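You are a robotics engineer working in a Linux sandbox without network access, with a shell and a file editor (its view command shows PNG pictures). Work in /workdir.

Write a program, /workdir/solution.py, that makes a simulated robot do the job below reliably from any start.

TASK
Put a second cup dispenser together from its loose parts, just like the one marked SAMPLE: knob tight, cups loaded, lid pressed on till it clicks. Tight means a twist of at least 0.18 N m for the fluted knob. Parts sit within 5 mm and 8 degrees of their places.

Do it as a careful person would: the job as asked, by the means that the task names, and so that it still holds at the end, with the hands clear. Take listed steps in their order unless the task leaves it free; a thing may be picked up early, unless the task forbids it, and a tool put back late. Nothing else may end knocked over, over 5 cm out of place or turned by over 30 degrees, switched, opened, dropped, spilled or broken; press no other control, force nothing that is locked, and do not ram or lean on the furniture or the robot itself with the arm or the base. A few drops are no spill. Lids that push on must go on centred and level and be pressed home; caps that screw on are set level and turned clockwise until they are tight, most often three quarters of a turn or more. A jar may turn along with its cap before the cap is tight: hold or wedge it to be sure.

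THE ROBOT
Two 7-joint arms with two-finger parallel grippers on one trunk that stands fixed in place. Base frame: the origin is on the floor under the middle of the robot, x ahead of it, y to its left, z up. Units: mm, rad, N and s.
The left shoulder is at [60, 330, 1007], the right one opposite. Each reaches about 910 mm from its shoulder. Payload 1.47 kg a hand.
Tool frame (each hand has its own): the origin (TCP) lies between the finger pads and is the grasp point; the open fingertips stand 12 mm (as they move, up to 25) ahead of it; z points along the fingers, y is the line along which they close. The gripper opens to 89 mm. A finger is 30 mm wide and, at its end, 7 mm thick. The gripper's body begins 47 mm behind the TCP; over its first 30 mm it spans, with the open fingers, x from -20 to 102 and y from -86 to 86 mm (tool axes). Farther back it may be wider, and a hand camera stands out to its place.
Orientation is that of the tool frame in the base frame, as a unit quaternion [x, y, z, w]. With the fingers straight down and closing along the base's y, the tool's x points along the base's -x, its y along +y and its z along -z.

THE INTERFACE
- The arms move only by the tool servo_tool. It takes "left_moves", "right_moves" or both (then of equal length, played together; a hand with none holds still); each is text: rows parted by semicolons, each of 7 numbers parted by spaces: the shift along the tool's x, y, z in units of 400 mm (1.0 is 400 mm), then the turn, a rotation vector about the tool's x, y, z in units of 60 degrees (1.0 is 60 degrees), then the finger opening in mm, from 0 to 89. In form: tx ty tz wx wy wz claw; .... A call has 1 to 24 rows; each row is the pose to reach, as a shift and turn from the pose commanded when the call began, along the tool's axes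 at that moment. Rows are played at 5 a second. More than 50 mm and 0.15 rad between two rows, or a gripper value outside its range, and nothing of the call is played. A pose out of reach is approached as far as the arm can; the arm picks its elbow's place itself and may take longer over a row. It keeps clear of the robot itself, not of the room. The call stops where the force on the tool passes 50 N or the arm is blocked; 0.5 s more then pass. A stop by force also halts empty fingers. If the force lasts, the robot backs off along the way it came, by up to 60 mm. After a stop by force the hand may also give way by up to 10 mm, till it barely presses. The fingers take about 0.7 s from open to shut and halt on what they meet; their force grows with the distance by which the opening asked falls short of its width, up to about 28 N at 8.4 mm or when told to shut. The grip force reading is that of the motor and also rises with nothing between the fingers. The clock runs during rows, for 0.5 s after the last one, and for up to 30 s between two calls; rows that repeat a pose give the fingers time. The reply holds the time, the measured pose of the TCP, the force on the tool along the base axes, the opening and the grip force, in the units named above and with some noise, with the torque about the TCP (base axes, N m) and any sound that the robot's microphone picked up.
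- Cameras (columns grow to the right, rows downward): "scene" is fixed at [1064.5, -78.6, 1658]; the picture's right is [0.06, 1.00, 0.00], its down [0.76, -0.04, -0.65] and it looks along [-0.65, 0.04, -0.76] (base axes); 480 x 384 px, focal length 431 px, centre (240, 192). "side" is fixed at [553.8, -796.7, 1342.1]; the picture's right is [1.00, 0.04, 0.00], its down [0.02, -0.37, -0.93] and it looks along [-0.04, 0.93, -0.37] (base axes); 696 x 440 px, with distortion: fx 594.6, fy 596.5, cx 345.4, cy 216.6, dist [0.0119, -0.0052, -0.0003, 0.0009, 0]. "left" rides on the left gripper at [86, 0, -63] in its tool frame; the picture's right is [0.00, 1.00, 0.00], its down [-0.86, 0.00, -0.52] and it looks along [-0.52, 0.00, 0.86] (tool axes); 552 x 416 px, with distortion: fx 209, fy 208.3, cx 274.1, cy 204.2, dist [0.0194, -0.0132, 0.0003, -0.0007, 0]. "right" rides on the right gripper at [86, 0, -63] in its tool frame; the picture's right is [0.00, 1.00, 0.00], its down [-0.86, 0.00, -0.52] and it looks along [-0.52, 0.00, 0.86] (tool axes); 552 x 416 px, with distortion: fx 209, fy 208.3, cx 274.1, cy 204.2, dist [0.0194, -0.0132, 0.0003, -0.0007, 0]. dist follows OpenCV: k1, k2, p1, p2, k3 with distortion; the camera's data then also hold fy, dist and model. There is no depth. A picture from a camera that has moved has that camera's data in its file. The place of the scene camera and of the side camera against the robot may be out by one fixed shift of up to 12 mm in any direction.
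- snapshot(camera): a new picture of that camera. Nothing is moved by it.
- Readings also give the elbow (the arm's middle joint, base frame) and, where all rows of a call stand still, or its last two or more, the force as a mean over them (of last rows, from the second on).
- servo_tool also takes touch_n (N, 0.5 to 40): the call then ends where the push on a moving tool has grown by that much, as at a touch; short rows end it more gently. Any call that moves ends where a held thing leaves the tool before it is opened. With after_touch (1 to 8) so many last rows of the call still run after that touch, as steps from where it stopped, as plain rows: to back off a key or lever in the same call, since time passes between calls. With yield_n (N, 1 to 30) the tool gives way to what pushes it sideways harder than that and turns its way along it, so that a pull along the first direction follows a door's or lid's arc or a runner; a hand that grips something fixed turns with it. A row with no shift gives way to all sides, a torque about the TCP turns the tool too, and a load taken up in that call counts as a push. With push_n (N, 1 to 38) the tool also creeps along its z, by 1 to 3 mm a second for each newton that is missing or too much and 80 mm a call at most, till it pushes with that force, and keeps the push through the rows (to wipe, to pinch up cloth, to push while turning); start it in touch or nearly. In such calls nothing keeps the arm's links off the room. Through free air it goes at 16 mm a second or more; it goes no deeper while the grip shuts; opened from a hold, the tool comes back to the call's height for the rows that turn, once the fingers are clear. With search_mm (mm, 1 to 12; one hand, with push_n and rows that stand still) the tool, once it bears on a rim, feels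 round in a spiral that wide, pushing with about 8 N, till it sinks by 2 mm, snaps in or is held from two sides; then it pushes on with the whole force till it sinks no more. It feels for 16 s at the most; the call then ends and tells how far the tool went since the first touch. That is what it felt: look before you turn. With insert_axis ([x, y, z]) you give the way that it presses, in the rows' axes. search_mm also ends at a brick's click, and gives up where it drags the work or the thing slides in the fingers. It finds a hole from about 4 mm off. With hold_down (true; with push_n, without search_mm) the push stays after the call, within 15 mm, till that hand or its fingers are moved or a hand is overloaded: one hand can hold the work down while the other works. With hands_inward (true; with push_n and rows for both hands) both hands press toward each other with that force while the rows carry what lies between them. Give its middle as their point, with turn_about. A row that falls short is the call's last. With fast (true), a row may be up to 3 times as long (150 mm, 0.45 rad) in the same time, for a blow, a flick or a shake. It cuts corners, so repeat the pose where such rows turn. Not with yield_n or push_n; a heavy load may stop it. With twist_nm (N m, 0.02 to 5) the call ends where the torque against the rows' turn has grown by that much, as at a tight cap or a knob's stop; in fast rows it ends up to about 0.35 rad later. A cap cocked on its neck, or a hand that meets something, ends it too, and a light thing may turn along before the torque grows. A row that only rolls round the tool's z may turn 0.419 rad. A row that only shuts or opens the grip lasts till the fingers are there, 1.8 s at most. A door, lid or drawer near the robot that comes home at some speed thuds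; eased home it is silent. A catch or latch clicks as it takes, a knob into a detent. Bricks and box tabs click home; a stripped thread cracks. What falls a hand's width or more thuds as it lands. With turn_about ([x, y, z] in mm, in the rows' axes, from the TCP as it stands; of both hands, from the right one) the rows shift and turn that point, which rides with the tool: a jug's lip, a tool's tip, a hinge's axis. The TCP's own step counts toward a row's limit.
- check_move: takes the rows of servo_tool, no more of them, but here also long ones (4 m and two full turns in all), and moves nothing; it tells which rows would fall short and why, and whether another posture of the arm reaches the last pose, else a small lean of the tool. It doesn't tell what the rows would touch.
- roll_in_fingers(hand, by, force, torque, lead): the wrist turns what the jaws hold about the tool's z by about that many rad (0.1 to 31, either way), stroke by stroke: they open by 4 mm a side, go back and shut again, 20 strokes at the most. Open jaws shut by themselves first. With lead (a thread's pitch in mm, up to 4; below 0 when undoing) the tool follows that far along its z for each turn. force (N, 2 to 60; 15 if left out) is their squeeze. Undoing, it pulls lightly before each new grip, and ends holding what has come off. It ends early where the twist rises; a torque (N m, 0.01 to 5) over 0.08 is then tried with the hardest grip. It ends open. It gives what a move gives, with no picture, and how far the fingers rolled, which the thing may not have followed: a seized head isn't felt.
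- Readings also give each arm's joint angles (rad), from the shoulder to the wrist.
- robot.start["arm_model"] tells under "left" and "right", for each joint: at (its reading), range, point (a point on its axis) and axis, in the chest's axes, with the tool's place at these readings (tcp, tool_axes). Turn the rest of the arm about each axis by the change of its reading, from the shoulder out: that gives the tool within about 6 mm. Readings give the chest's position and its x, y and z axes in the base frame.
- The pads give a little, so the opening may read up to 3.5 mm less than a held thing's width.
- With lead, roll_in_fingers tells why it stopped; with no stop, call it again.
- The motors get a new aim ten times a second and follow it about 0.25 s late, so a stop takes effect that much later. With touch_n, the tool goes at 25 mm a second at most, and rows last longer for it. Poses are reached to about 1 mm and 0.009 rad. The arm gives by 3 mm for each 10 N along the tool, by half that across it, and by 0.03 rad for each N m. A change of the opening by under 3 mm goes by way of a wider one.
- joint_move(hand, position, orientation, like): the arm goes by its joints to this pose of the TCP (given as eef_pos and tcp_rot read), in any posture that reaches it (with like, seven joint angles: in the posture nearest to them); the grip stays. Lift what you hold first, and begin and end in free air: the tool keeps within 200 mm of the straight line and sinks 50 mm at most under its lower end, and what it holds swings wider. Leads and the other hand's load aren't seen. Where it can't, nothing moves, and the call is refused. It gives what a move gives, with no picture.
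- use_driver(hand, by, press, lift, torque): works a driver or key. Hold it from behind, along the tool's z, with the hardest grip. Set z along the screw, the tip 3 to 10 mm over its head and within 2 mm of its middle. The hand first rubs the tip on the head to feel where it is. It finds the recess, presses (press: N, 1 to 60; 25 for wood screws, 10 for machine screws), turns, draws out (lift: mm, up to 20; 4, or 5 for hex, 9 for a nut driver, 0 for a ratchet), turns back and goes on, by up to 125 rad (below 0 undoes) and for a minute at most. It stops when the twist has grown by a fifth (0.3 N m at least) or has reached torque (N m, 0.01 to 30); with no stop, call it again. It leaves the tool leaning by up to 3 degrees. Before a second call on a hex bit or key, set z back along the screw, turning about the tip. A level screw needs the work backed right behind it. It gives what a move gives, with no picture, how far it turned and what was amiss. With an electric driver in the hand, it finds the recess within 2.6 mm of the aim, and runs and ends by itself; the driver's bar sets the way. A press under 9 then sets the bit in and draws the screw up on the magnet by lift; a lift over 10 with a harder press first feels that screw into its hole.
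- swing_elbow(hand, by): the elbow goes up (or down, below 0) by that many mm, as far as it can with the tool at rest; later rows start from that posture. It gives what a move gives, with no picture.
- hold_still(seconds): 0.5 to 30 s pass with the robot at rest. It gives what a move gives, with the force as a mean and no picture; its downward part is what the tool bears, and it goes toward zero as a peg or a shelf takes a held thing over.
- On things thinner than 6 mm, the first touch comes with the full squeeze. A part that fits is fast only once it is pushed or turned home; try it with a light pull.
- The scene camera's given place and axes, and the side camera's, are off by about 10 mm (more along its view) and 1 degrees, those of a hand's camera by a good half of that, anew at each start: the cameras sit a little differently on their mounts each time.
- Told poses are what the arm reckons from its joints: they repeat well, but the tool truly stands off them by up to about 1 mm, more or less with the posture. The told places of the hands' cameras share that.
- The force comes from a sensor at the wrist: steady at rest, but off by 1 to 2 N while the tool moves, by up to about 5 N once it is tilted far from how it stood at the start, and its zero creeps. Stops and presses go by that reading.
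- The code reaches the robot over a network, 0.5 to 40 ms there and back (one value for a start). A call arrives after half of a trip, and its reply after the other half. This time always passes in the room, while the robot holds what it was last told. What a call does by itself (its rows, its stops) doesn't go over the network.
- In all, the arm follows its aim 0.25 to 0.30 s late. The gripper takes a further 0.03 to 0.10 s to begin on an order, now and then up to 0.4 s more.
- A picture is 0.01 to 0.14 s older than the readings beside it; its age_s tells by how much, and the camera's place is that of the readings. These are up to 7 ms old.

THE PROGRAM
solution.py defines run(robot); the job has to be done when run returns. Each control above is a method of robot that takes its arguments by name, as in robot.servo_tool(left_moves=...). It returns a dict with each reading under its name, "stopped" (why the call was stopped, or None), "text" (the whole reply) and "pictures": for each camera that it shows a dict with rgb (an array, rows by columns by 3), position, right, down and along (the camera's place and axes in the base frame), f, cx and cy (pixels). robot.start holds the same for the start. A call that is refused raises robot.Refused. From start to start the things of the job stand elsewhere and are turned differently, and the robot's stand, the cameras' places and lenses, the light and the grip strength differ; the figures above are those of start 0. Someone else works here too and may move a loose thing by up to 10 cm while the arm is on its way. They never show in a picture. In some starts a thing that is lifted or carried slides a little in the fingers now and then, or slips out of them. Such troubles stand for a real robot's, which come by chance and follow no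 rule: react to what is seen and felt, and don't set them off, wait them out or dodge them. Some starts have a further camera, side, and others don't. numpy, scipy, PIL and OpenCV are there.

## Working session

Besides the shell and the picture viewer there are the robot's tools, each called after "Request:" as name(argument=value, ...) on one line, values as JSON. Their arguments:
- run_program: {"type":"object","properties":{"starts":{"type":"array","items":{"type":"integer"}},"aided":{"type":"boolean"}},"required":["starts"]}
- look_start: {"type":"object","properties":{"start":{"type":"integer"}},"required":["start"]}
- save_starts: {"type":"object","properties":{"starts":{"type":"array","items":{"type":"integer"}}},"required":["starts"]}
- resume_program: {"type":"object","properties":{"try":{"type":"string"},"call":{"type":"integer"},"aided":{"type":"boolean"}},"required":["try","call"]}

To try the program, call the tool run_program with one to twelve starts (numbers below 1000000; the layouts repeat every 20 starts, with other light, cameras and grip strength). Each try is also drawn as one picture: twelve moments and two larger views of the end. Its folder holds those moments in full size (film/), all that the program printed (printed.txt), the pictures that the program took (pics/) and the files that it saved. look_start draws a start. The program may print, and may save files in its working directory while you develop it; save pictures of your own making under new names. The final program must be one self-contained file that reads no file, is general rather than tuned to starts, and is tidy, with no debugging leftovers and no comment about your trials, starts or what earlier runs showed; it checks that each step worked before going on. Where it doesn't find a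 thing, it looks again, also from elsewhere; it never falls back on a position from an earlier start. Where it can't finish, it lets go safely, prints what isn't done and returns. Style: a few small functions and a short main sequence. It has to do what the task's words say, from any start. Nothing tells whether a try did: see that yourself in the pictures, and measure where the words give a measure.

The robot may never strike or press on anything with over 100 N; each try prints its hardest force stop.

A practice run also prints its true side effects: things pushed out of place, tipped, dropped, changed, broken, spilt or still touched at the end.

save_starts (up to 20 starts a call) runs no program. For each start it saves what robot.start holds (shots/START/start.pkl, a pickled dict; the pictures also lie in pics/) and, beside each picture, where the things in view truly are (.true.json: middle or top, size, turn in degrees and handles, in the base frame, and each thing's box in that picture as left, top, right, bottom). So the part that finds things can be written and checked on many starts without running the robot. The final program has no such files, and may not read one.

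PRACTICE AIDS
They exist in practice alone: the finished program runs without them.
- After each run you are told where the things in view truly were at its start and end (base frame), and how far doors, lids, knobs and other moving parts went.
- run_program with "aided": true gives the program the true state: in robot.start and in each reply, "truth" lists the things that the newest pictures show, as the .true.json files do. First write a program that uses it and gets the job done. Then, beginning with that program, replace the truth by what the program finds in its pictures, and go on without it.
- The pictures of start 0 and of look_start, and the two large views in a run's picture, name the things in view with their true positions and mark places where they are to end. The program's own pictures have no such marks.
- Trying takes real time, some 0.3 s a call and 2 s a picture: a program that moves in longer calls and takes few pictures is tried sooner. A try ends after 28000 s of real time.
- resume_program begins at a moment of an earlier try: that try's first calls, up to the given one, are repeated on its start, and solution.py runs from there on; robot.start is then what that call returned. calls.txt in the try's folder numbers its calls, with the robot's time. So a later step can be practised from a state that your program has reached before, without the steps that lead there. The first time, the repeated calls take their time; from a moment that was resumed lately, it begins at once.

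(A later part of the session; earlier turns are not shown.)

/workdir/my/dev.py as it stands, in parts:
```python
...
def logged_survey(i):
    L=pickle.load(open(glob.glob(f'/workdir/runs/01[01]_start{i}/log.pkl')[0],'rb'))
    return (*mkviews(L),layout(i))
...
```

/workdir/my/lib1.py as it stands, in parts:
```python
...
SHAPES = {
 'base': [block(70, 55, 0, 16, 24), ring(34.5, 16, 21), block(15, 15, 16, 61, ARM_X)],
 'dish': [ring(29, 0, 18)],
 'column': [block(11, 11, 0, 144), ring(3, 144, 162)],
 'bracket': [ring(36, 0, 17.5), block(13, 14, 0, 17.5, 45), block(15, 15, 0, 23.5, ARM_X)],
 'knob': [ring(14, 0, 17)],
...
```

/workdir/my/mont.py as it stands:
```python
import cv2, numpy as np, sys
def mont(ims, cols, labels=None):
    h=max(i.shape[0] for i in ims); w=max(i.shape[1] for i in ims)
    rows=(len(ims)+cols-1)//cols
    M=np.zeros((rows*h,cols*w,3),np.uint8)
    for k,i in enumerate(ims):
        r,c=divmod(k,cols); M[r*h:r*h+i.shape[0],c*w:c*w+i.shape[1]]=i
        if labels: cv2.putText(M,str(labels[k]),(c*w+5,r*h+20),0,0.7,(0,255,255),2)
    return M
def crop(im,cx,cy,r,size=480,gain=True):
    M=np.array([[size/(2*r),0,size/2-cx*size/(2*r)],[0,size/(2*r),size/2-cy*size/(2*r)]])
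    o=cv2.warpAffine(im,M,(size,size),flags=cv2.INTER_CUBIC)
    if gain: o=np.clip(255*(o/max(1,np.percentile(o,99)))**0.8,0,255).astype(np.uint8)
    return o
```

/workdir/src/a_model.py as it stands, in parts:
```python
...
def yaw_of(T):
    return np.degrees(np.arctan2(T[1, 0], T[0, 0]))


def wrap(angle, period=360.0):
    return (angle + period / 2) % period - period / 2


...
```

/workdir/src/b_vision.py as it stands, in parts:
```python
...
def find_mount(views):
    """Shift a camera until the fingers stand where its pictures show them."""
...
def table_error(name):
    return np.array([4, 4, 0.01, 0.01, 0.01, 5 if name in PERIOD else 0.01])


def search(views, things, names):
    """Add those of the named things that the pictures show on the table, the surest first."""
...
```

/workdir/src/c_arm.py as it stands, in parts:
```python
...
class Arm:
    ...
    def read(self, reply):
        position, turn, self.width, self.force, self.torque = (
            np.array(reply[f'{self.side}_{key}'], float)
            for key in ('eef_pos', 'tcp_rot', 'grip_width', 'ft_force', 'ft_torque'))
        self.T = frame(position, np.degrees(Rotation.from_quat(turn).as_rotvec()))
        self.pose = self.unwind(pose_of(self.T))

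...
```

```bash
cd /workdir && cat src/e_job.py my/dev.py
```

```text
# ---------------------------------------------------------------- the job

ATTEMPTS = 8
TIGHT = 0.25
FIRM_GRIP, SLID_GRIP = np.array([1, 0.5, 1, 0.01, 0.3, 0.01]), np.array([6, 0.5, 5, 0.01, 5, 0.01])
SEARCH_ORDER = (('base', 'sample'), ('bracket', 'tube', 'knob', 'cups'), ('collar', 'lid', 'dish', 'column'))
# Poses of the left hand; the right one mirrors them.
LOOKOUTS = np.array([(420, 190, 1250, -90, 30), (450, 150, 1250, 0, 30)])
PARKED = np.array([250, 400, 1270, 0, 0])


class Job:
    """The arms, where things stand, and what is left to do."""

    def __init__(self, robot):
        self.arms = [Arm(robot, 'left'), Arm(robot, 'right')]
        self.first_views = [View(arm, robot.start['pictures'][arm.side]) for arm in self.arms]
        self.things, self.todo, self.vacated, self.origin = {}, list(STEPS), [], None

    @property
    def assembly(self):
        return ['base'] + [name for name in STEPS if name not in self.todo]


def mirrored(pose, arm):
    return pose * [1, arm.sign, 1, arm.sign, 1]


def park(arm, things):
    if abs(arm.pose - mirrored(PARKED, arm)).max() > 5:
        arm.travel(mirrored(PARKED, arm), things)


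def look_around(job, shift):
    views = []
    for arm in job.arms:
        for pose in LOOKOUTS + shift:
            arm.travel(mirrored(pose, arm), job.things, OPEN)
            views.append(arm.look())
        park(arm, job.things)
    return views


def confirm(views, things, names, threshold):
    """Refine the place of a thing, with those that it carries. Tell whether it shows there."""
    trial = dict(things)
    shown = align(views, trial, names, things[names[0]], table_error(names[0]), tries=4) > threshold
    if shown:
        things.update(trial)
    return shown


def survey(job, attempt):
    """Look over the table, from other places each time, and find what is not where it was."""
    views, things = look_around(job, [(0, -50, 30)[attempt % 3], (0, 70, -60)[attempt % 3], 0, 0, 0]), job.things
    calibrate = bool(job.first_views)
    views, job.first_views = views + job.first_views, []
    for arm in job.arms * calibrate:
        find_mount([view for view in views if view.arm is arm])
    for names in [job.assembly] + [[name] for name in job.todo]:
        if names[0] in things and not confirm(views, things, names, FAR_MATCH):
            for name in names:
                del things[name]
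    for names in SEARCH_ORDER:
        search(views, things, [name for name in names if name not in things])
        if 'base' not in things:
            raise Setback('the base is not to be seen')
        things.update({name: seat(name, things) for name in job.assembly[1:]})
        if calibrate:
            fit(views, things, [([name], things[name], table_error(name)) for name in without(things, 'sample')],
                (3, 2, 2), calibrate)
    name = job.todo[0]
    if name not in things and likeness(views, {**things, name: seat(name, things)}, [name]) > FAR_MATCH / 2:
        things[name] = seat(name, things)
    for name in SHAPES:
        if name not in things:
            raise Setback(f'the {name} is not to be seen')


def take_hold(job, name, way):
    """Look at a part from close by and close the fingers on it."""
    arm, things = way.arm, job.things
    for other in job.arms:
        if other is not arm:
            park(other, things)
    arm.travel(raised(way.grasp, hover_height(name)), things, opening_for(name, 24))
    before = yaw_of(things[name])
    if not confirm([arm.look()], things, [name], NEAR_MATCH):
        raise Setback(f'the {name} is not where it was')
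    heading = way.grasp[3] + wrap(yaw_of(things[name]) - before)
    grasp = grasp_poses(name, things[name], [heading], way.grasp[4])[0]
    arm.go_to(raised(grasp, max(25, height(name) - STEPS[name].low + 8)))
    if arm.move(grasp, step=5, touch_n=6):
        raise Setback(f'the hand met something on its way to the {name}')
    arm.go_to(grasp)
    arm.grip(0)
    if abs(arm.width - STEPS[name].width) > 4:
        raise Setback(f'the fingers did not get hold of the {name}')
    return inverse(tool_frames(grasp)) @ things[name]


def pick_up(job, name, way):
    way.arm.held = name, take_hold(job, name, way)
    job.origin = job.things.pop(name), way.grasp[3]
    way.arm.move(raised(way.arm.pose, hover_height(name)), step=20)


def check_grip(arm, view, things):
    """See how the part now sits in the fingers. Return all things' places, with the part's."""
    name, in_tool = arm.held
    pads = view.tool @ frame([0, 0, fingertip(view.opening) - 8])
    firm, slid = ({**things, name: view.tool @ in_tool} for _ in range(2))
    fit([view], firm, [([name], pads, FIRM_GRIP)], (3, 2, 2))
    align([view], slid, [name], pads, SLID_GRIP, tries=12)
    scene = slid if evidence([view], slid, [name]) > 1.3 * evidence([view], firm, [name]) else firm
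    print('   grip', name, 'firm', offset(inverse(pads) @ firm[name] @ inverse(view.tool @ in_tool) @ pads)[[0, 1, 2, 4]].round(1), round(evidence([view], firm, [name])), 'slid', offset(inverse(pads) @ slid[name] @ inverse(view.tool @ in_tool) @ pads)[[0, 1, 2, 4]].round(1), round(evidence([view], slid, [name])), 'SLID' * (scene is slid))  # DEV
    arm.held = name, inverse(view.tool) @ scene[name]
    return scene


def holding_pose(arm, target, heading):
    """The pose near this heading that sets the held part upright on the target."""
    name, in_tool = arm.held
    yaw = heading + yaw_of(tool_frames([0, 0, 0, 0, arm.pose[4]]) @ in_tool)
    if name in PERIOD:
        yaw += wrap(yaw_of(target) - yaw, PERIOD[name])
    return arm.unwind(pose_of(frame(target[:3, 3], yaw * UP) @ inverse(in_tool)))


def viewpoint(arm, above, things):
    """A pose above and behind the seat, from which the camera sees past the held part."""
    back = np.array([np.cos(np.radians(above[3])), np.sin(np.radians(above[3])), 0, 0, 0])
    poses = np.array([raised(above, up) - by * back for by, up in product((45, 30, 15, 0), (15, 5))])
    return poses[(arm.risk(poses, things, float(arm.width), arm.held)[0] + 10 * np.arange(len(poses))).argmin()]


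def aim(job, arm, name, heading):
    """Carry the part over its seat, measuring both. Return the pose at which it will rest there."""
    things, on, clear = job.things, STEPS[name].on, entry_height(name) + 12
    above = raised(holding_pose(arm, seat(name, things, 'rest'), heading), clear)
    arm.travel(viewpoint(arm, above, things), things)
    view = arm.look()
    scene = check_grip(arm, view, things)
    if not confirm([view], scene, job.assembly, NEAR_MATCH / 2):
        raise Setback('the base is not where it was')
    things.update(without(scene, name))
    fit([view], scene, [([on], scene[on], np.array([1.5, 1.5, 0.01, 0.01, 0.01, 1.5 if on in PERIOD else 0.01]))], (2, 1.5, 1.5))
    target = scene[on] @ inverse(things[on]) @ seat(name, things, 'rest')
    arm.go_to(raised(holding_pose(arm, target, heading), clear))
    check_grip(arm, arm.look(), things)
    return holding_pose(arm, target, heading)


def press(arm, force, **options):
    """Push straight down, then take the load off again. Return what was heard."""
    free = arm.force
    reply = arm.send([arm.T] * 8, push_n=force, insert_axis=list(-arm.T[2, :3]), **options)
    arm.send([arm.T @ frame((arm.force - free) @ arm.T[:3, :3] * [0.15, 0.15, 0.3])] * 2)
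    return reply.get('heard') or ''


def lower(arm, pose):
    """Go down to a pose, and a little farther unless the part touches. Tell whether it got there."""
    arm.move(raised(pose, -5), step=4, touch_n=6)
    return arm.pose[2] < pose[2] + 2.5


def insert(arm, name, pose):
    arm.go_to(raised(pose, entry_height(name) + 5))
    if not lower(arm, pose):
        press(arm, 8, search_mm=4)
        if arm.pose[2] > pose[2] + 2.5 and not lower(arm, np.r_[arm.pose[:2], pose[2:]]):
            raise Setback(f'the {name} does not go in')


def release(arm, name):
    arm.held = None
    arm.grip(opening_for(name, 14))
    arm.move(raised(arm.pose, hover_height(name)), step=20)


def set_down(job, arm, spot, heading):
    name = arm.held[0]
    arm.travel(raised(holding_pose(arm, spot, heading), hover_height(name)), job.things)
    check_grip(arm, arm.look(), job.things)
    pose = holding_pose(arm, spot, heading)
    arm.go_to(raised(pose, 15))
    lower(arm, pose)
    job.things[name] = arm.T @ arm.held[1]
    job.things[name] = frame(spot[:3, 3], yaw_of(job.things[name]) * UP)
    release(arm, name)


def tighten(arm, name):
    """Run the knob down its thread stroke by stroke, then turn it in small steps until it is tight."""
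    axis, start, pitch = frame((arm.T @ arm.held[1])[:3, 3]), tool_frames(arm.pose), 1.0
    arm.held, turned = None, 0

    def at(angles, depth):
        return [axis @ frame(-UP * depth, -UP * angle) @ inverse(axis) @ start for angle in angles]

    for stroke in range(32):
        depth = min(6, pitch * stroke * STROKE / 360)
        arm.send(at([0] * 3, depth))
        free = arm.torque[2]
        if arm.send(at(np.linspace(0, STROKE, 12)[1:], depth), twist_nm=0.12)['stopped']:
            break
        arm.grip(opening_for(name, 15))
        arm.send(at([*np.linspace(STROKE, 0, 6)[1:], 0], depth), fast=True)
        arm.grip(0)
    else:
        raise Setback('the knob does not take the thread')
    turned, highest = pose_of(start)[3] - arm.pose[3], 0
    for angle in wrap(turned) + np.arange(3, 50, 3):
        arm.send(at([angle] * 3, depth))
        twist = arm.torque[2] - free
        if twist > TIGHT or 0.21 < highest > twist + 0.02:
            return
        highest = max(highest, twist)
    if highest < 0.2:
        raise Setback('the knob is not tight')


def press_home(arm, name, pose):
    for force in (18, 24):
        if 'snap' in press(arm, force) or arm.pose[2] < pose[2] - 4:
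            return
    raise Setback('the lid does not click')


def install(job, name):
    way = plan(job.arms, name, job.things)
    arm = way.arm
    pick_up(job, name, way)
    pose = aim(job, arm, name, way.place[3])
    insert(arm, name, pose)
    job.things[name] = seat(name, job.things)
    if name == 'knob':
        tighten(arm, name)
    if name == 'lid':
        press_home(arm, name, pose)
    release(arm, name)
    view = arm.look()
    if not confirm([view], job.things, job.assembly + [name], 0) or likeness([view], job.things, [name]) < 0.1:
        raise Setback(f'the {name} does not show in its place')
    job.vacated.append(job.origin[0])


def make_room(job):
    move = clearing_move(job.arms, job.things, job.todo, job.vacated)
    if move:
        name, spot = move
        way = plan(job.arms, name, job.things, spot)
        pick_up(job, name, way)
        set_down(job, way.arm, spot, way.place[3])


def let_go(job):
    """Put back what a hand holds, and bring the hands clear."""
    for arm in job.arms:
        if arm.held:
            name = arm.held[0]
            arm.move(raised(arm.pose, entry_height(name) + 10), step=20)
            set_down(job, arm, *job.origin)
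        arm.grip(max(arm.opening, min(OPEN, arm.width + 14)))
        park(arm, job.things)


def run(robot):
    job = Job(robot)
    for attempt in range(ATTEMPTS + 1):
        try:
            if attempt:
                let_go(job)
            if job.todo and attempt < ATTEMPTS:
                survey(job, attempt)
                while job.todo:
                    make_room(job)
                    install(job, job.todo[0])
                    job.todo.pop(0)
                let_go(job)
            break
        except (Setback, robot.Refused) as setback:
            print('Setback:', setback)
    print('Not done: ' + ', '.join(job.todo) if job.todo else 'The dispenser is assembled.')
import pickle,time,sys,glob,json
sys.path.insert(0,'/workdir/my')
from mont import *
exec(''.join(open(f).read() for f in sorted(glob.glob('/workdir/src/[a-y]_*.py'))))
np.set_printoptions(suppress=True,precision=2,linewidth=160)
NAMES = {'dispenser base': ('base', 24), 'drip dish': ('dish', 0), 'square column': ('column', 0), 'ring bracket': ('bracket', 25.5), 'collar': ('collar', 0),
  'clear tube': ('tube', 0), 'cup stack': ('cups', 0), 'fluted knob': ('knob', 0), 'dispenser lid': ('lid', 0), 'sample cup dispenser': ('sample', 23)}
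def true_things(truth):
    out = {}
    for t in truth:
        if t['name'] in NAMES:
            n, off = NAMES[t['name']]
            out[n] = frame([*t['centre'][:2], t['foot_top_z'][0]], UP*(t['yaw'] + 90)) @ frame([-off, 0, 0])
    return out
class FA:
    def __init__(s): s.mount=np.eye(4); s.camera=nudge(np.array([86.1,0,-62.9,-24.4,-24.4,87.57]))
def mkviews(L,arms=None):
    arms=arms or {'left':FA(),'right':FA()}; V=[]
    for l in L:
        a=arms[l['cam']]; a.T=l['T']; a.width=l['width']; V.append(View(a,l['pic']))
    return V,arms
def layout(i):
    th=[]
    for c in ['scene','side','left','right']:
        try: th+=json.load(open(f'/workdir/shots/{i%20}/pics/000_{c}.true.json'))['things']
        except FileNotFoundError: pass
    return true_things(th)
def logged_survey(i):
    L=pickle.load(open(glob.glob(f'/workdir/runs/01[01]_start{i}/log.pkl')[0],'rb'))
    return (*mkviews(L),layout(i))
class FR:
    def __init__(s,i): s.start=pickle.load(open(f'/workdir/shots/{i}/start.pkl','rb'))
def draw(v,things,z=2,fingers=False):
    im=np.uint8(np.clip(v.rgb[:,:,::-1]*190,0,255)); im[v.clear<.5,0]|=64
    im=cv2.resize(im,None,fx=z,fy=z,interpolation=cv2.INTER_CUBIC)
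    for P in [v.visible_edges(n,things)[0] for n in things]+[v.finger_edges()[0]]*fingers:
        for a in v.project(P): cv2.circle(im,tuple(int(t) for t in (a*z+(z-1)/2)*8),8,(0,0,255),-1,cv2.LINE_AA,3)
    return im
```

```bash
cd /workdir && cat my/t5.py my/t11.py my/mont.py; cat my/e6.py; sed -n 1,80p my/lib1.py; ls runs/011_start30; cat runs/011_start30/printed.txt | head -30
```

```text
exec(open('my/dev.py').read())
BP=float(sys.argv[1]); OUT={}
for i in map(int,sys.argv[2:]):
    V,arms,tr=logged_survey(i); t0=time.time()
    for a in arms.values():
        vs=[v for v in V if v.arm is a]
        for v in vs: v.clear[:]=1
        find_mount(vs)
    th={}; line=''; F=[]
    for ns in [['base','sample'],['bracket','tube','knob','cups'],['collar','lid','dish','column']]:
        F+=search(V,th,ns)
        fit(V,th,[([n],th[n],table_error(n)) for n in th if n not in('sample','scanner')],(3,2,2),True)
    for n in th:
        R=[f for f in F if f[1]==n]; d=[np.linalg.norm((r[2]-tr.get(n,th[n]))[:3,3]) for r in R]; err=np.linalg.norm((th[n]-tr.get(n,th[n]))[:3,3])
        good=max([r[0] for r,x in zip(R,d) if x<6],default=0); bad=max([r[0] for r,x in zip(R,d) if x>25],default=0)
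        OUT.setdefault(n,[]).append((good,bad,err,abs(wrap(yaw_of(th[n])-yaw_of(tr.get(n,th[n])),PERIOD.get(n,1e-3)))))
        if err>2.5 or good<bad*1.3: line+=f' {n[:4]} {good:.2f}/{bad:.2f} {err:.1f}'
    print(i,int(time.time()-t0),line,flush=True)
for n,o in OUT.items(): o=np.array(o); print(n,'good',o[:,0].mean().round(2),o[:,0].min().round(2),'bad',o[:,1].mean().round(2),o[:,1].max().round(2),'err',np.median(o[:,2]).round(1),o[:,2].max().round(1),'yaw',o[:,3].max().round(1))
exec(open('my/dev.py').read())
i=int(sys.argv[1])
V,arms,tr=logged_survey(i)
for a in arms.values():
    vs=[v for v in V if v.arm is a]
    for v in vs: v.clear[:]=1
    find_mount(vs)
th={}; F=[]
for ns in [['base','sample'],['bracket','tube','knob','scanner','cups'],['collar','lid','dish','column']]:
    F+=search(V,th,ns)
    fit(V,th,[([n],th[n],table_error(n)) for n in th if n not in('sample','scanner')],(3,2,2),True)
for f in F:
    if f[1] in sys.argv[2:]: print(f[1],round(f[0],2),f[2][:3,3],round(yaw_of(f[2])))
for n in sys.argv[2:]:
    if n in tr: print('true',n,tr[n][:3,3],yaw_of(tr[n]),likeness(V,{**th,n:tr[n]},n),[np.round(likeness([v],{**th,n:tr[n]},n),2) for v in V])
ims=[draw(v,th,z=1) for v in V]
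cv2.imwrite('my/a.png',np.vstack([np.hstack(ims[:3]),np.hstack(ims[3:])]))
import cv2, numpy as np, sys
def mont(ims, cols, labels=None):
    h=max(i.shape[0] for i in ims); w=max(i.shape[1] for i in ims)
    rows=(len(ims)+cols-1)//cols
    M=np.zeros((rows*h,cols*w,3),np.uint8)
    for k,i in enumerate(ims):
        r,c=divmod(k,cols); M[r*h:r*h+i.shape[0],c*w:c*w+i.shape[1]]=i
        if labels: cv2.putText(M,str(labels[k]),(c*w+5,r*h+20),0,0.7,(0,255,255),2)
    return M
def crop(im,cx,cy,r,size=480,gain=True):
    M=np.array([[size/(2*r),0,size/2-cx*size/(2*r)],[0,size/(2*r),size/2-cy*size/(2*r)]])
    o=cv2.warpAffine(im,M,(size,size),flags=cv2.INTER_CUBIC)
    if gain: o=np.clip(255*(o/max(1,np.percentile(o,99)))**0.8,0,255).astype(np.uint8)
    return o
LOG=[]
def run(robot):
    arms=[Arm(robot,'left'),Arm(robot,'right')]
    truth=robot.start.get('truth')
    for arm in arms:
        LOG.append(dict(tag='start',cam=arm.side,pic=robot.start['pictures'][arm.side],T=arm.T,width=arm.width,truth=truth))
    for arm in arms:
        s=arm.sign; here=arm.pose; h=180+90*s
        here[3]=180
        for k,path in enumerate(([raised(here,max(0,1240-here[2])),[420,s*190,1250,h,30]],[[450,s*150,1250,180+180*s,30]])):
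            start=here if k==0 else last
            pts=sample_path([np.array(start,float)]+[np.array(p,float) for p in path],48)[1:]; pts=np.r_[pts,pts[-1:]]
            arm.send(tool_frames(pts)); last=path[-1]
            pic=robot.snapshot(camera=arm.side)['pictures'][arm.side]
            LOG.append(dict(tag=f'v{k}',cam=arm.side,pic=pic,T=arm.T,width=arm.width,truth=truth))
    pickle.dump(LOG,open('log.pkl','wb'))
import pickle
import cv2
import numpy as np
from scipy.spatial.transform import Rotation

TABLE = 900.0
UP = np.array([0.0, 0.0, 1.0])
ARM_X = 72.0
def ring(radius, z0, z1, x=0.0): return (True, x, radius, radius, z0, z1)
def block(hx, hy, z0, z1, x=0.0): return (False, x, hx, hy, z0, z1)
SHAPES = {
 'base': [block(70, 55, 0, 16, 24), ring(34.5, 16, 21), block(15, 15, 16, 61, ARM_X)],
 'dish': [ring(29, 0, 18)],
 'column': [block(11, 11, 0, 144), ring(3, 144, 162)],
 'bracket': [ring(36, 0, 17.5), block(13, 14, 0, 17.5, 45), block(15, 15, 0, 23.5, ARM_X)],
 'knob': [ring(14, 0, 17)],
 'collar': [ring(29, 0, 17.5), ring(33.5, 17.5, 35)],
 'tube': [ring(29, 0, 75)],
 'cups': [ring(19, 0, 50), ring(25, 50, 136)],
 'lid': [ring(33, 0, 12), ring(10.5, 12, 30)],
 'sample': [block(71, 55, 0, 25, 23), ring(36, 100, 262), block(15, 15, 0, 190, ARM_X), block(30,15,140,170,45)],
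}
# part: grip x, width, lowest fingertip height, symmetry, seat x, seat z, entry z
JOB = {
 'dish': (0, 58, 7, 0, 0, 16, 21),
 'column': (0, 22, 105, 90, ARM_X, 16, 61),
 'bracket': (ARM_X, 30, 3, 360, 0, 143, 178),
 'knob': (0, 27, 2, 0, ARM_X, 166, 178),
 'collar': (0, 67, 19.5, 0, 0, 143, 161),
 'tube': (0, 58, 45, 0, 0, 165, 178),
 'cups': (0, 50, 112, 0, 0, 104, 240),
 'lid': (0, 21, 14.5, 0, 0, 232, 240),
}
def frame(pos, yaw=0.0):
    T = np.eye(4); T[:3, :3] = Rotation.from_euler('z', yaw, degrees=True).as_matrix(); T[:3, 3] = pos
    return T
def yaw_of(T): return np.degrees(np.arctan2(T[1, 0], T[0, 0]))
def apply(T, P): return P @ np.swapaxes(T[..., :3, :3], -1, -2) + T[..., None, :3, 3]
def wrap(a, period=360.0): return (a + period / 2) % period - period / 2
def tool_frames(poses):
    poses = np.asarray(poses, float)
    h, t = np.radians(poses[..., 3]), np.radians(poses[..., 4])
    d = np.stack([np.cos(h), np.sin(h), 0 * h], -1)
    x = d * np.cos(t)[..., None] + UP * np.sin(t)[..., None]
    z = d * np.sin(t)[..., None] - UP * np.cos(t)[..., None]
    T = np.zeros(poses.shape[:-1] + (4, 4)); T[..., 3, 3] = 1
    T[..., :3, :] = np.stack([x, np.cross(z, x), z, poses[..., :3]], -1)
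    return T
def fingertip(width): return np.sqrt(55 ** 2 - (width / 2 - 9) ** 2) - 30
def hand_spheres(width):
    tip, y = fingertip(width), width / 2
    half = [(x, y + 4, z, 4) for x in (-11, 0, 11) for z in (tip - 4, tip - 14, tip - 26)]
    half += [(x, y + 9, tip - 40, 11) for x in (-6, 6)] + [(0, y + 24, tip - 58, 14), (0, y / 2 + 50, -72, 14)]
    half += [(0, 25, -72, 26), (0, 0, -72, 26), (0, 20, -110, 38)]
    rest = [(-42, 0, -97, 28), (92, 0, -72, 24), (58, 0, -96, 12), (0, 0, -150, 54), (0, 0, -195, 50), (0, 0, -240, 52)]
    return np.array(half + [(x, -y, z, r) for x, y, z, r in half] + rest)
def part_spheres(name):
    out = []
    for round_, x, a, b, z0, z1 in SHAPES[name]:
        r = min(6, a, (z1 - z0) / 2); t = np.linspace(0, 2 * np.pi, 12 if a > 16 else 8, endpoint=False)
        for z in np.linspace(z0 + r, z1 - r, int((z1 - z0) / 25) + 2):
            out += [(x + (a - r) * np.cos(u) * (1 if round_ else 1.3), (b - r) * np.sin(u) * (1 if round_ else 1.3), z, r) for u in t]
    return np.array(out)
def distance(name, T, P):
    Q = (P - T[:3, 3]) @ T[:3, :3]; best = np.inf
    for round_, x, a, b, z0, z1 in SHAPES[name]:
        dx, dy = np.abs(Q[..., 0] - x), np.abs(Q[..., 1])
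        side = np.maximum(np.hypot(dx, dy) - a, 0) if round_ else np.hypot(np.maximum(dx - a, 0), np.maximum(dy - b, 0))
        best = np.minimum(best, np.hypot(side, np.maximum(np.abs(Q[..., 2] - (z0 + z1) / 2) - (z1 - z0) / 2, 0)))
    return best

class Arm:
    def __init__(self, robot, side):
        self.robot, self.side, self.sign = robot, side, 1 if side == 'left' else -1
        model = robot.start['arm_model'][side]
        axes, origin = np.array(robot.start['chest axes']), np.array(robot.start['chest position'])
        self.at, self.limits = np.array(model['at']), np.array(model['range']).T
        self.points, self.axes = np.array(model['point']) @ axes + origin, np.array(model['axis']) @ axes
        self.tool0 = frame(np.array(model['tcp']) @ axes + origin)
        self.tool0[:3, :3] = (np.array(model['tool_axes']) @ axes).T
calls.txt
film
film.png
log.pkl
pics
printed.txt
solution.py
```

```bash
cd /workdir && cat > my/t5.py <<'EOF'
exec(open('my/dev.py').read())
OUT={}
_align=align
F=[]
def align(views,things,names,pivot,error,tries=1):
    r=_align(views,things,names,pivot,error,tries); F.append((r,names[0],things[names[0]])); return r
for i in map(int,sys.argv[1:]):
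    V,arms,tr=logged_survey(i); t0=time.time(); F.clear()
    for a in arms.values():
        vs=[v for v in V if v.arm is a]
        find_mount(vs)
    th={}; line=''
    for ns in SEARCH_ORDER:
        search(V,th,ns)
        fit(V,th,[([n],th[n],table_error(n)) for n in th if n not in('sample','scanner')],(3,2,2),True)
    for n in SHAPES:
        if n not in th: line+=f' MISSING {n}'; 
        R=[f for f in F if f[1]==n]; t=tr.get(n,th.get(n))
        d=[np.linalg.norm((r[2]-t)[:3,3]) for r in R]; err=np.linalg.norm((th[n]-t)[:3,3]) if n in th else 99
        good=max([r[0] for r,x in zip(R,d) if x<6],default=0); bad=max([r[0] for r,x in zip(R,d) if x>25],default=0)
        OUT.setdefault(n,[]).append((good,bad,err,abs(wrap(yaw_of(th.get(n,t))-yaw_of(t),PERIOD.get(n,1e-3)))))
        if err>2.5 or good<bad*1.3: line+=f' {n[:4]} {good:.2f}/{bad:.2f} {err:.1f}'
    print(i,int(time.time()-t0),line,flush=True)
for n,o in OUT.items(): o=np.array(o); print(n,'good',o[:,0].mean().round(2),o[:,0].min().round(2),'bad',o[:,1].mean().round(2),o[:,1].max().round(2),'err',np.median(o[:,2]).round(1),o[:,2].max().round(1),'yaw',o[:,3].max().round(1))
EOF
export OMP_NUM_THREADS=1 OPENBLAS_NUM_THREADS=1
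(python my/t5.py 20 21 22 23 24 25 26 27 28 29 > /tmp/a.txt 2>&1 &) ; python my/t5.py 30 31 32 33 34 35 36 37 38 39 > /tmp/b.txt 2>&1; sleep 20; cat /tmp/a.txt /tmp/b.txt
```

```text
Still running in the background as job /tmp/bash_jobs.1000/3510987bab74 (pid 3634).
```

```bash
cd /workdir && ls runs/011_start30/pics runs/009_start14/pics | head -40; cat runs/011_start30/calls.txt; df -h . | tail -1; cat /tmp/a.txt /tmp/b.txt; cat my/t12.py; sed -n 150,260p my/lib1.py
```

```text
runs/009_start14/pics:
209_scene.json
209_scene.png

runs/011_start30/pics:
000_left.json
000_left.png
000_right.json
000_right.png
000_scene.json
000_scene.png
000_side.json
000_side.png
002_left.json
002_left.png
005_left.json
005_left.png
007_right.json
007_right.png
010_right.json
010_right.png
1 3.6 s servo_tool
2 3.6 s snapshot
3 6.8 s servo_tool
4 6.8 s snapshot
5 10.3 s servo_tool
6 10.4 s snapshot
7 13.5 s servo_tool
8 13.6 s snapshot
/dev/vda        252G  2.0G   80G   3% /
20 74 
21 76  coll 0.27/0.22 0.9
22 76 
23 79 
24 75 
25 73 
26 72 
27 70  dish 0.34/0.27 1.4 coll 0.23/0.20 2.1 samp 0.20/0.05 2.9
30 76 
31 78  samp 0.23/0.09 2.7
32 76  dish 0.34/0.27 0.7 coll 0.26/0.21 1.1
33 78  dish 0.32/0.27 0.8
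34 77  coll 0.26/0.22 0.9
35 73  samp 0.24/0.04 3.9
36 73  coll 0.23/0.20 1.5
37 71 
# hover and in-hand fits on the logged start-14 pictures
exec(open('my/dev.py').read())
L=pickle.load(open('runs/005_start14/log.pkl','rb'))[:16]+pickle.load(open('runs/006_start14/log.pkl','rb'))
V,arms=mkviews(L)
L0=pickle.load(open('runs/004_start14/log.pkl','rb'))
st=FR(14).start; S=[]
for side,a in arms.items():
    A=Arm(FR(14),side); a.T=A.T; a.width=A.width; v=View(a,st['pictures'][side]); S.append(v)
    find_mount([v]+[w for w,l in zip(V,L) if w.arm is a and 'hover' in l['tag']][:2])
th=layout(14); H=[v for v,l in zip(V,L) if 'hover' in l['tag']]
fit(S,th,[([n],th[n],table_error(n)) for n in th if n!='sample'],(3,2,2),True)
print([offset(a.mount) for a in arms.values()])
IM=[]
for k,(v,l) in enumerate(zip(V,L)):
    v.mask_hand()
    name,tag=l['tag'].split(); tr=true_things(l['truth']); tr={**layout(14),**tr}
    if tag in('hover','done'):
        if len(sys.argv)>1: continue
        t=dict(tr); align([v],t,[name],t[name],table_error(name),4)
        bad=[]
        for d in ([12,0],[0,15],[-20,10],[25,-25],[-40,-10],[0,-60]):
            u=dict(tr); u[name]=frame([*d,0])@u[name]; align([v],u,[name],u[name],table_error(name),4)
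            bad.append((round(np.linalg.norm((u[name]-t[name])[:3,3])),round(float(likeness([v],u,[name])),2)))
        e=offset(inverse(tr[name])@t[name]); R=tool_frames(pose_of(v.tool)*[1,1,1,1,0])[:3,:3]
        print(l['tag'].ljust(14),l['cam'][0],((t[name]-tr[name])[:3,3]@R)[:2],e[5].round(1),'like %.2f'%likeness([v],t,[name]),bad)
    else:
        p=pose_of(v.tool); tilt=round(p[4]/10)*10
        if name in('column','bracket'): yaw=p[3]+wrap(yaw_of(tr[name])-p[3]+45,90)-45; yaw=p[3]+round((yaw-p[3])/90)*90 if name=='column' else p[3]+180*round(wrap(yaw_of(tr[name])-p[3])/180)
        else: yaw=p[3]
        T=frame([0,0,0],UP*yaw); g=grasp_poses(name,T,[p[3]],tilt)[0]; H0=inverse(tool_frames(g))@T
        a=v.arm; a.held=name,H0
        sc=check_grip(a,v,without(tr,name))
        print(l['tag'].ljust(14),l['cam'][0],'slide',offset(a.held[1]@inverse(H0))[[0,1,2,4]],'foot',((sc[name]-v.tool@H0)[:3,3]@tool_frames(p*[1,1,1,1,0])[:3,:3])[[0,2]],'like %.2f'%likeness([v],sc,[name]))
        if tag=='above' or name in('cups','lid'): IM.append(draw(v,{name:sc[name]},3)[3*130:3*360,3*170:3*380])
cv2.imwrite('my/a.png',mont(IM,4))
            r=self.send(tool_frames(path[first:first + 22]), **options)
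            if r['stopped']: return False
        return True
    def grip(self, opening):
        self.opening = opening
        self.send(np.array([self.T]))
    def say(s, tag='',full=False):
        r=s.reply
        extra={k:str(v)[:100] for k,v in r.items() if not k.startswith(('left','right','chest','stopped ')) and k not in('text','truth','pictures','time_s') and v is not None}
        print(f"{tag:14s} {s.side[0]} t={r.get('time_s')} pose={s.pose.round(1)} F={s.force} T={s.torque} w={s.width} gf={r.get(s.side+'_gripper_force')}",extra or '')

def sample_path(waypoints, step):
    out = [waypoints[0]]
    for a, b in zip(waypoints, waypoints[1:]):
        d = np.subtract(b, a)
        n = int(np.ceil(max(np.linalg.norm(d[:3]), 6 * np.hypot(*d[3:]), 1e-3) / step))
        out += [a + d * k / n for k in range(1, n + 1)]
    return np.array(out)
def raised(poses, dz): return np.asarray(poses) + np.multiply.outer(dz, [0, 0, 1, 0, 0])
def route(arm, goal, things, held=None):
    start = arm.pose; paths = []
    for z in np.arange(0, 330, 30) + max(start[2], goal[2]):
        for pull in (0, 0.15, 0.3):
            corners = [np.r_[p[:2] + pull * (arm.points[0, :2] - p[:2]), z, p[3:]] for p in (start, goal)]
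            paths.append([start, *corners, goal])
    samples = [sample_path(p, 20) for p in paths]
    gaps = np.split(arm.clearance(np.concatenate(samples), things, arm.opening if not held else float(arm.width), held), np.cumsum([len(s) for s in samples])[:-1])
    score = [min(g.min(), 25) + np.minimum(g - 25, 0).sum() * 0.1 - 0.15 * len(g) for g in gaps]
    k = int(np.argmax(score)); print('  route gap', gaps[k].min().round(), 'z', paths[k][1][2].round())
    return paths[k][1:]
def grasp_poses(name, T, headings, tilt):
    gx, width, low = JOB[name][:3]; t = np.radians(tilt)
    anchor = apply(T, np.array([[gx, 0, low + 8 * np.cos(t) + 15 * abs(np.sin(t))]]))[0]
    poses = np.c_[np.tile(anchor, (len(headings), 1)), headings, np.full(len(headings), tilt)]
    poses[:, :3] -= tool_frames(poses)[:, :3, 2] * (fingertip(width) - 8)
    return poses
def seat(name, things):
    return things['base'] @ frame([JOB[name][4], 0, JOB[name][5]])
def plan(arms, name, things):
    gx, width, low, period, sx, sz, entry = JOB[name]
    turns = np.arange(0, 360, {0: 15, 90: 90, 360: 180}[period]); options = []
    ideal = {'column': 15, 'bracket': 10, 'knob': 0, 'dish': 10, 'collar': 15, 'lid': 15}.get(name, 30)
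    for arm in arms:
        for tilt in (-10, 0, 10, 20, 30, 40, 50):
            ends = []
            for T, rise, w in ((things[name], 50, min(89, width + 24)), (seat(name, things), entry - sz + 15, min(89, width + 12))):
                poses = arm.unwind(grasp_poses(name, T, yaw_of(T) + turns, tilt))
                line = poses[:, None] + raised(np.zeros(5), np.linspace(0, rise, 4))
                others = {k: v for k, v in things.items() if k != name and not (T is not things[name] and k == {'dish': 'base', 'bracket': 'column', 'knob': 'bracket', 'collar': 'bracket','cups':'tube'}.get(name))}
                gap = arm.clearance(line, others, w).min(1)
                ends.append((poses, 4 * np.minimum(gap, 8) + np.minimum(gap, 25) - np.abs(poses[:, 3] - arm.bearing(poses)) / 12, gap))
            (A, a, ga), (B, b, gb) = ends
            total = a[:, None] + b - abs(tilt - ideal) / 2 - np.abs(A[:, None, 3] - B[:, 3]) / 40
            if period == 360: total[0, 1] = total[1, 0] = -1e4
            i, j = np.unravel_index(total.argmax(), total.shape)
            options.append((total[i, j], arm, A[i], B[j], ga[i], gb[j]))
    best = max(options, key=lambda o: o[0])
    print('plan', name, best[1].side, best[2].round(), best[3].round(), 'gaps', np.round(best[4:]))
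    return best[1:4]
NAMES = {'dispenser base': ('base', 24), 'drip dish': ('dish', 0), 'square column': ('column', 0), 'ring bracket': ('bracket', 25.5), 'collar': ('collar', 0),
  'clear tube': ('tube', 0), 'cup stack': ('cups', 0), 'fluted knob': ('knob', 0), 'dispenser lid': ('lid', 0), 'sample cup dispenser': ('sample', 23)}
def true_things(truth):
    out = {}
    for t in truth:
        if t['name'] in NAMES:
            n, off = NAMES[t['name']]
            out[n] = frame([*t['centre'][:2], t['foot_top_z'][0]], t['yaw'] + 90) @ frame([-off, 0, 0])
    return out
```

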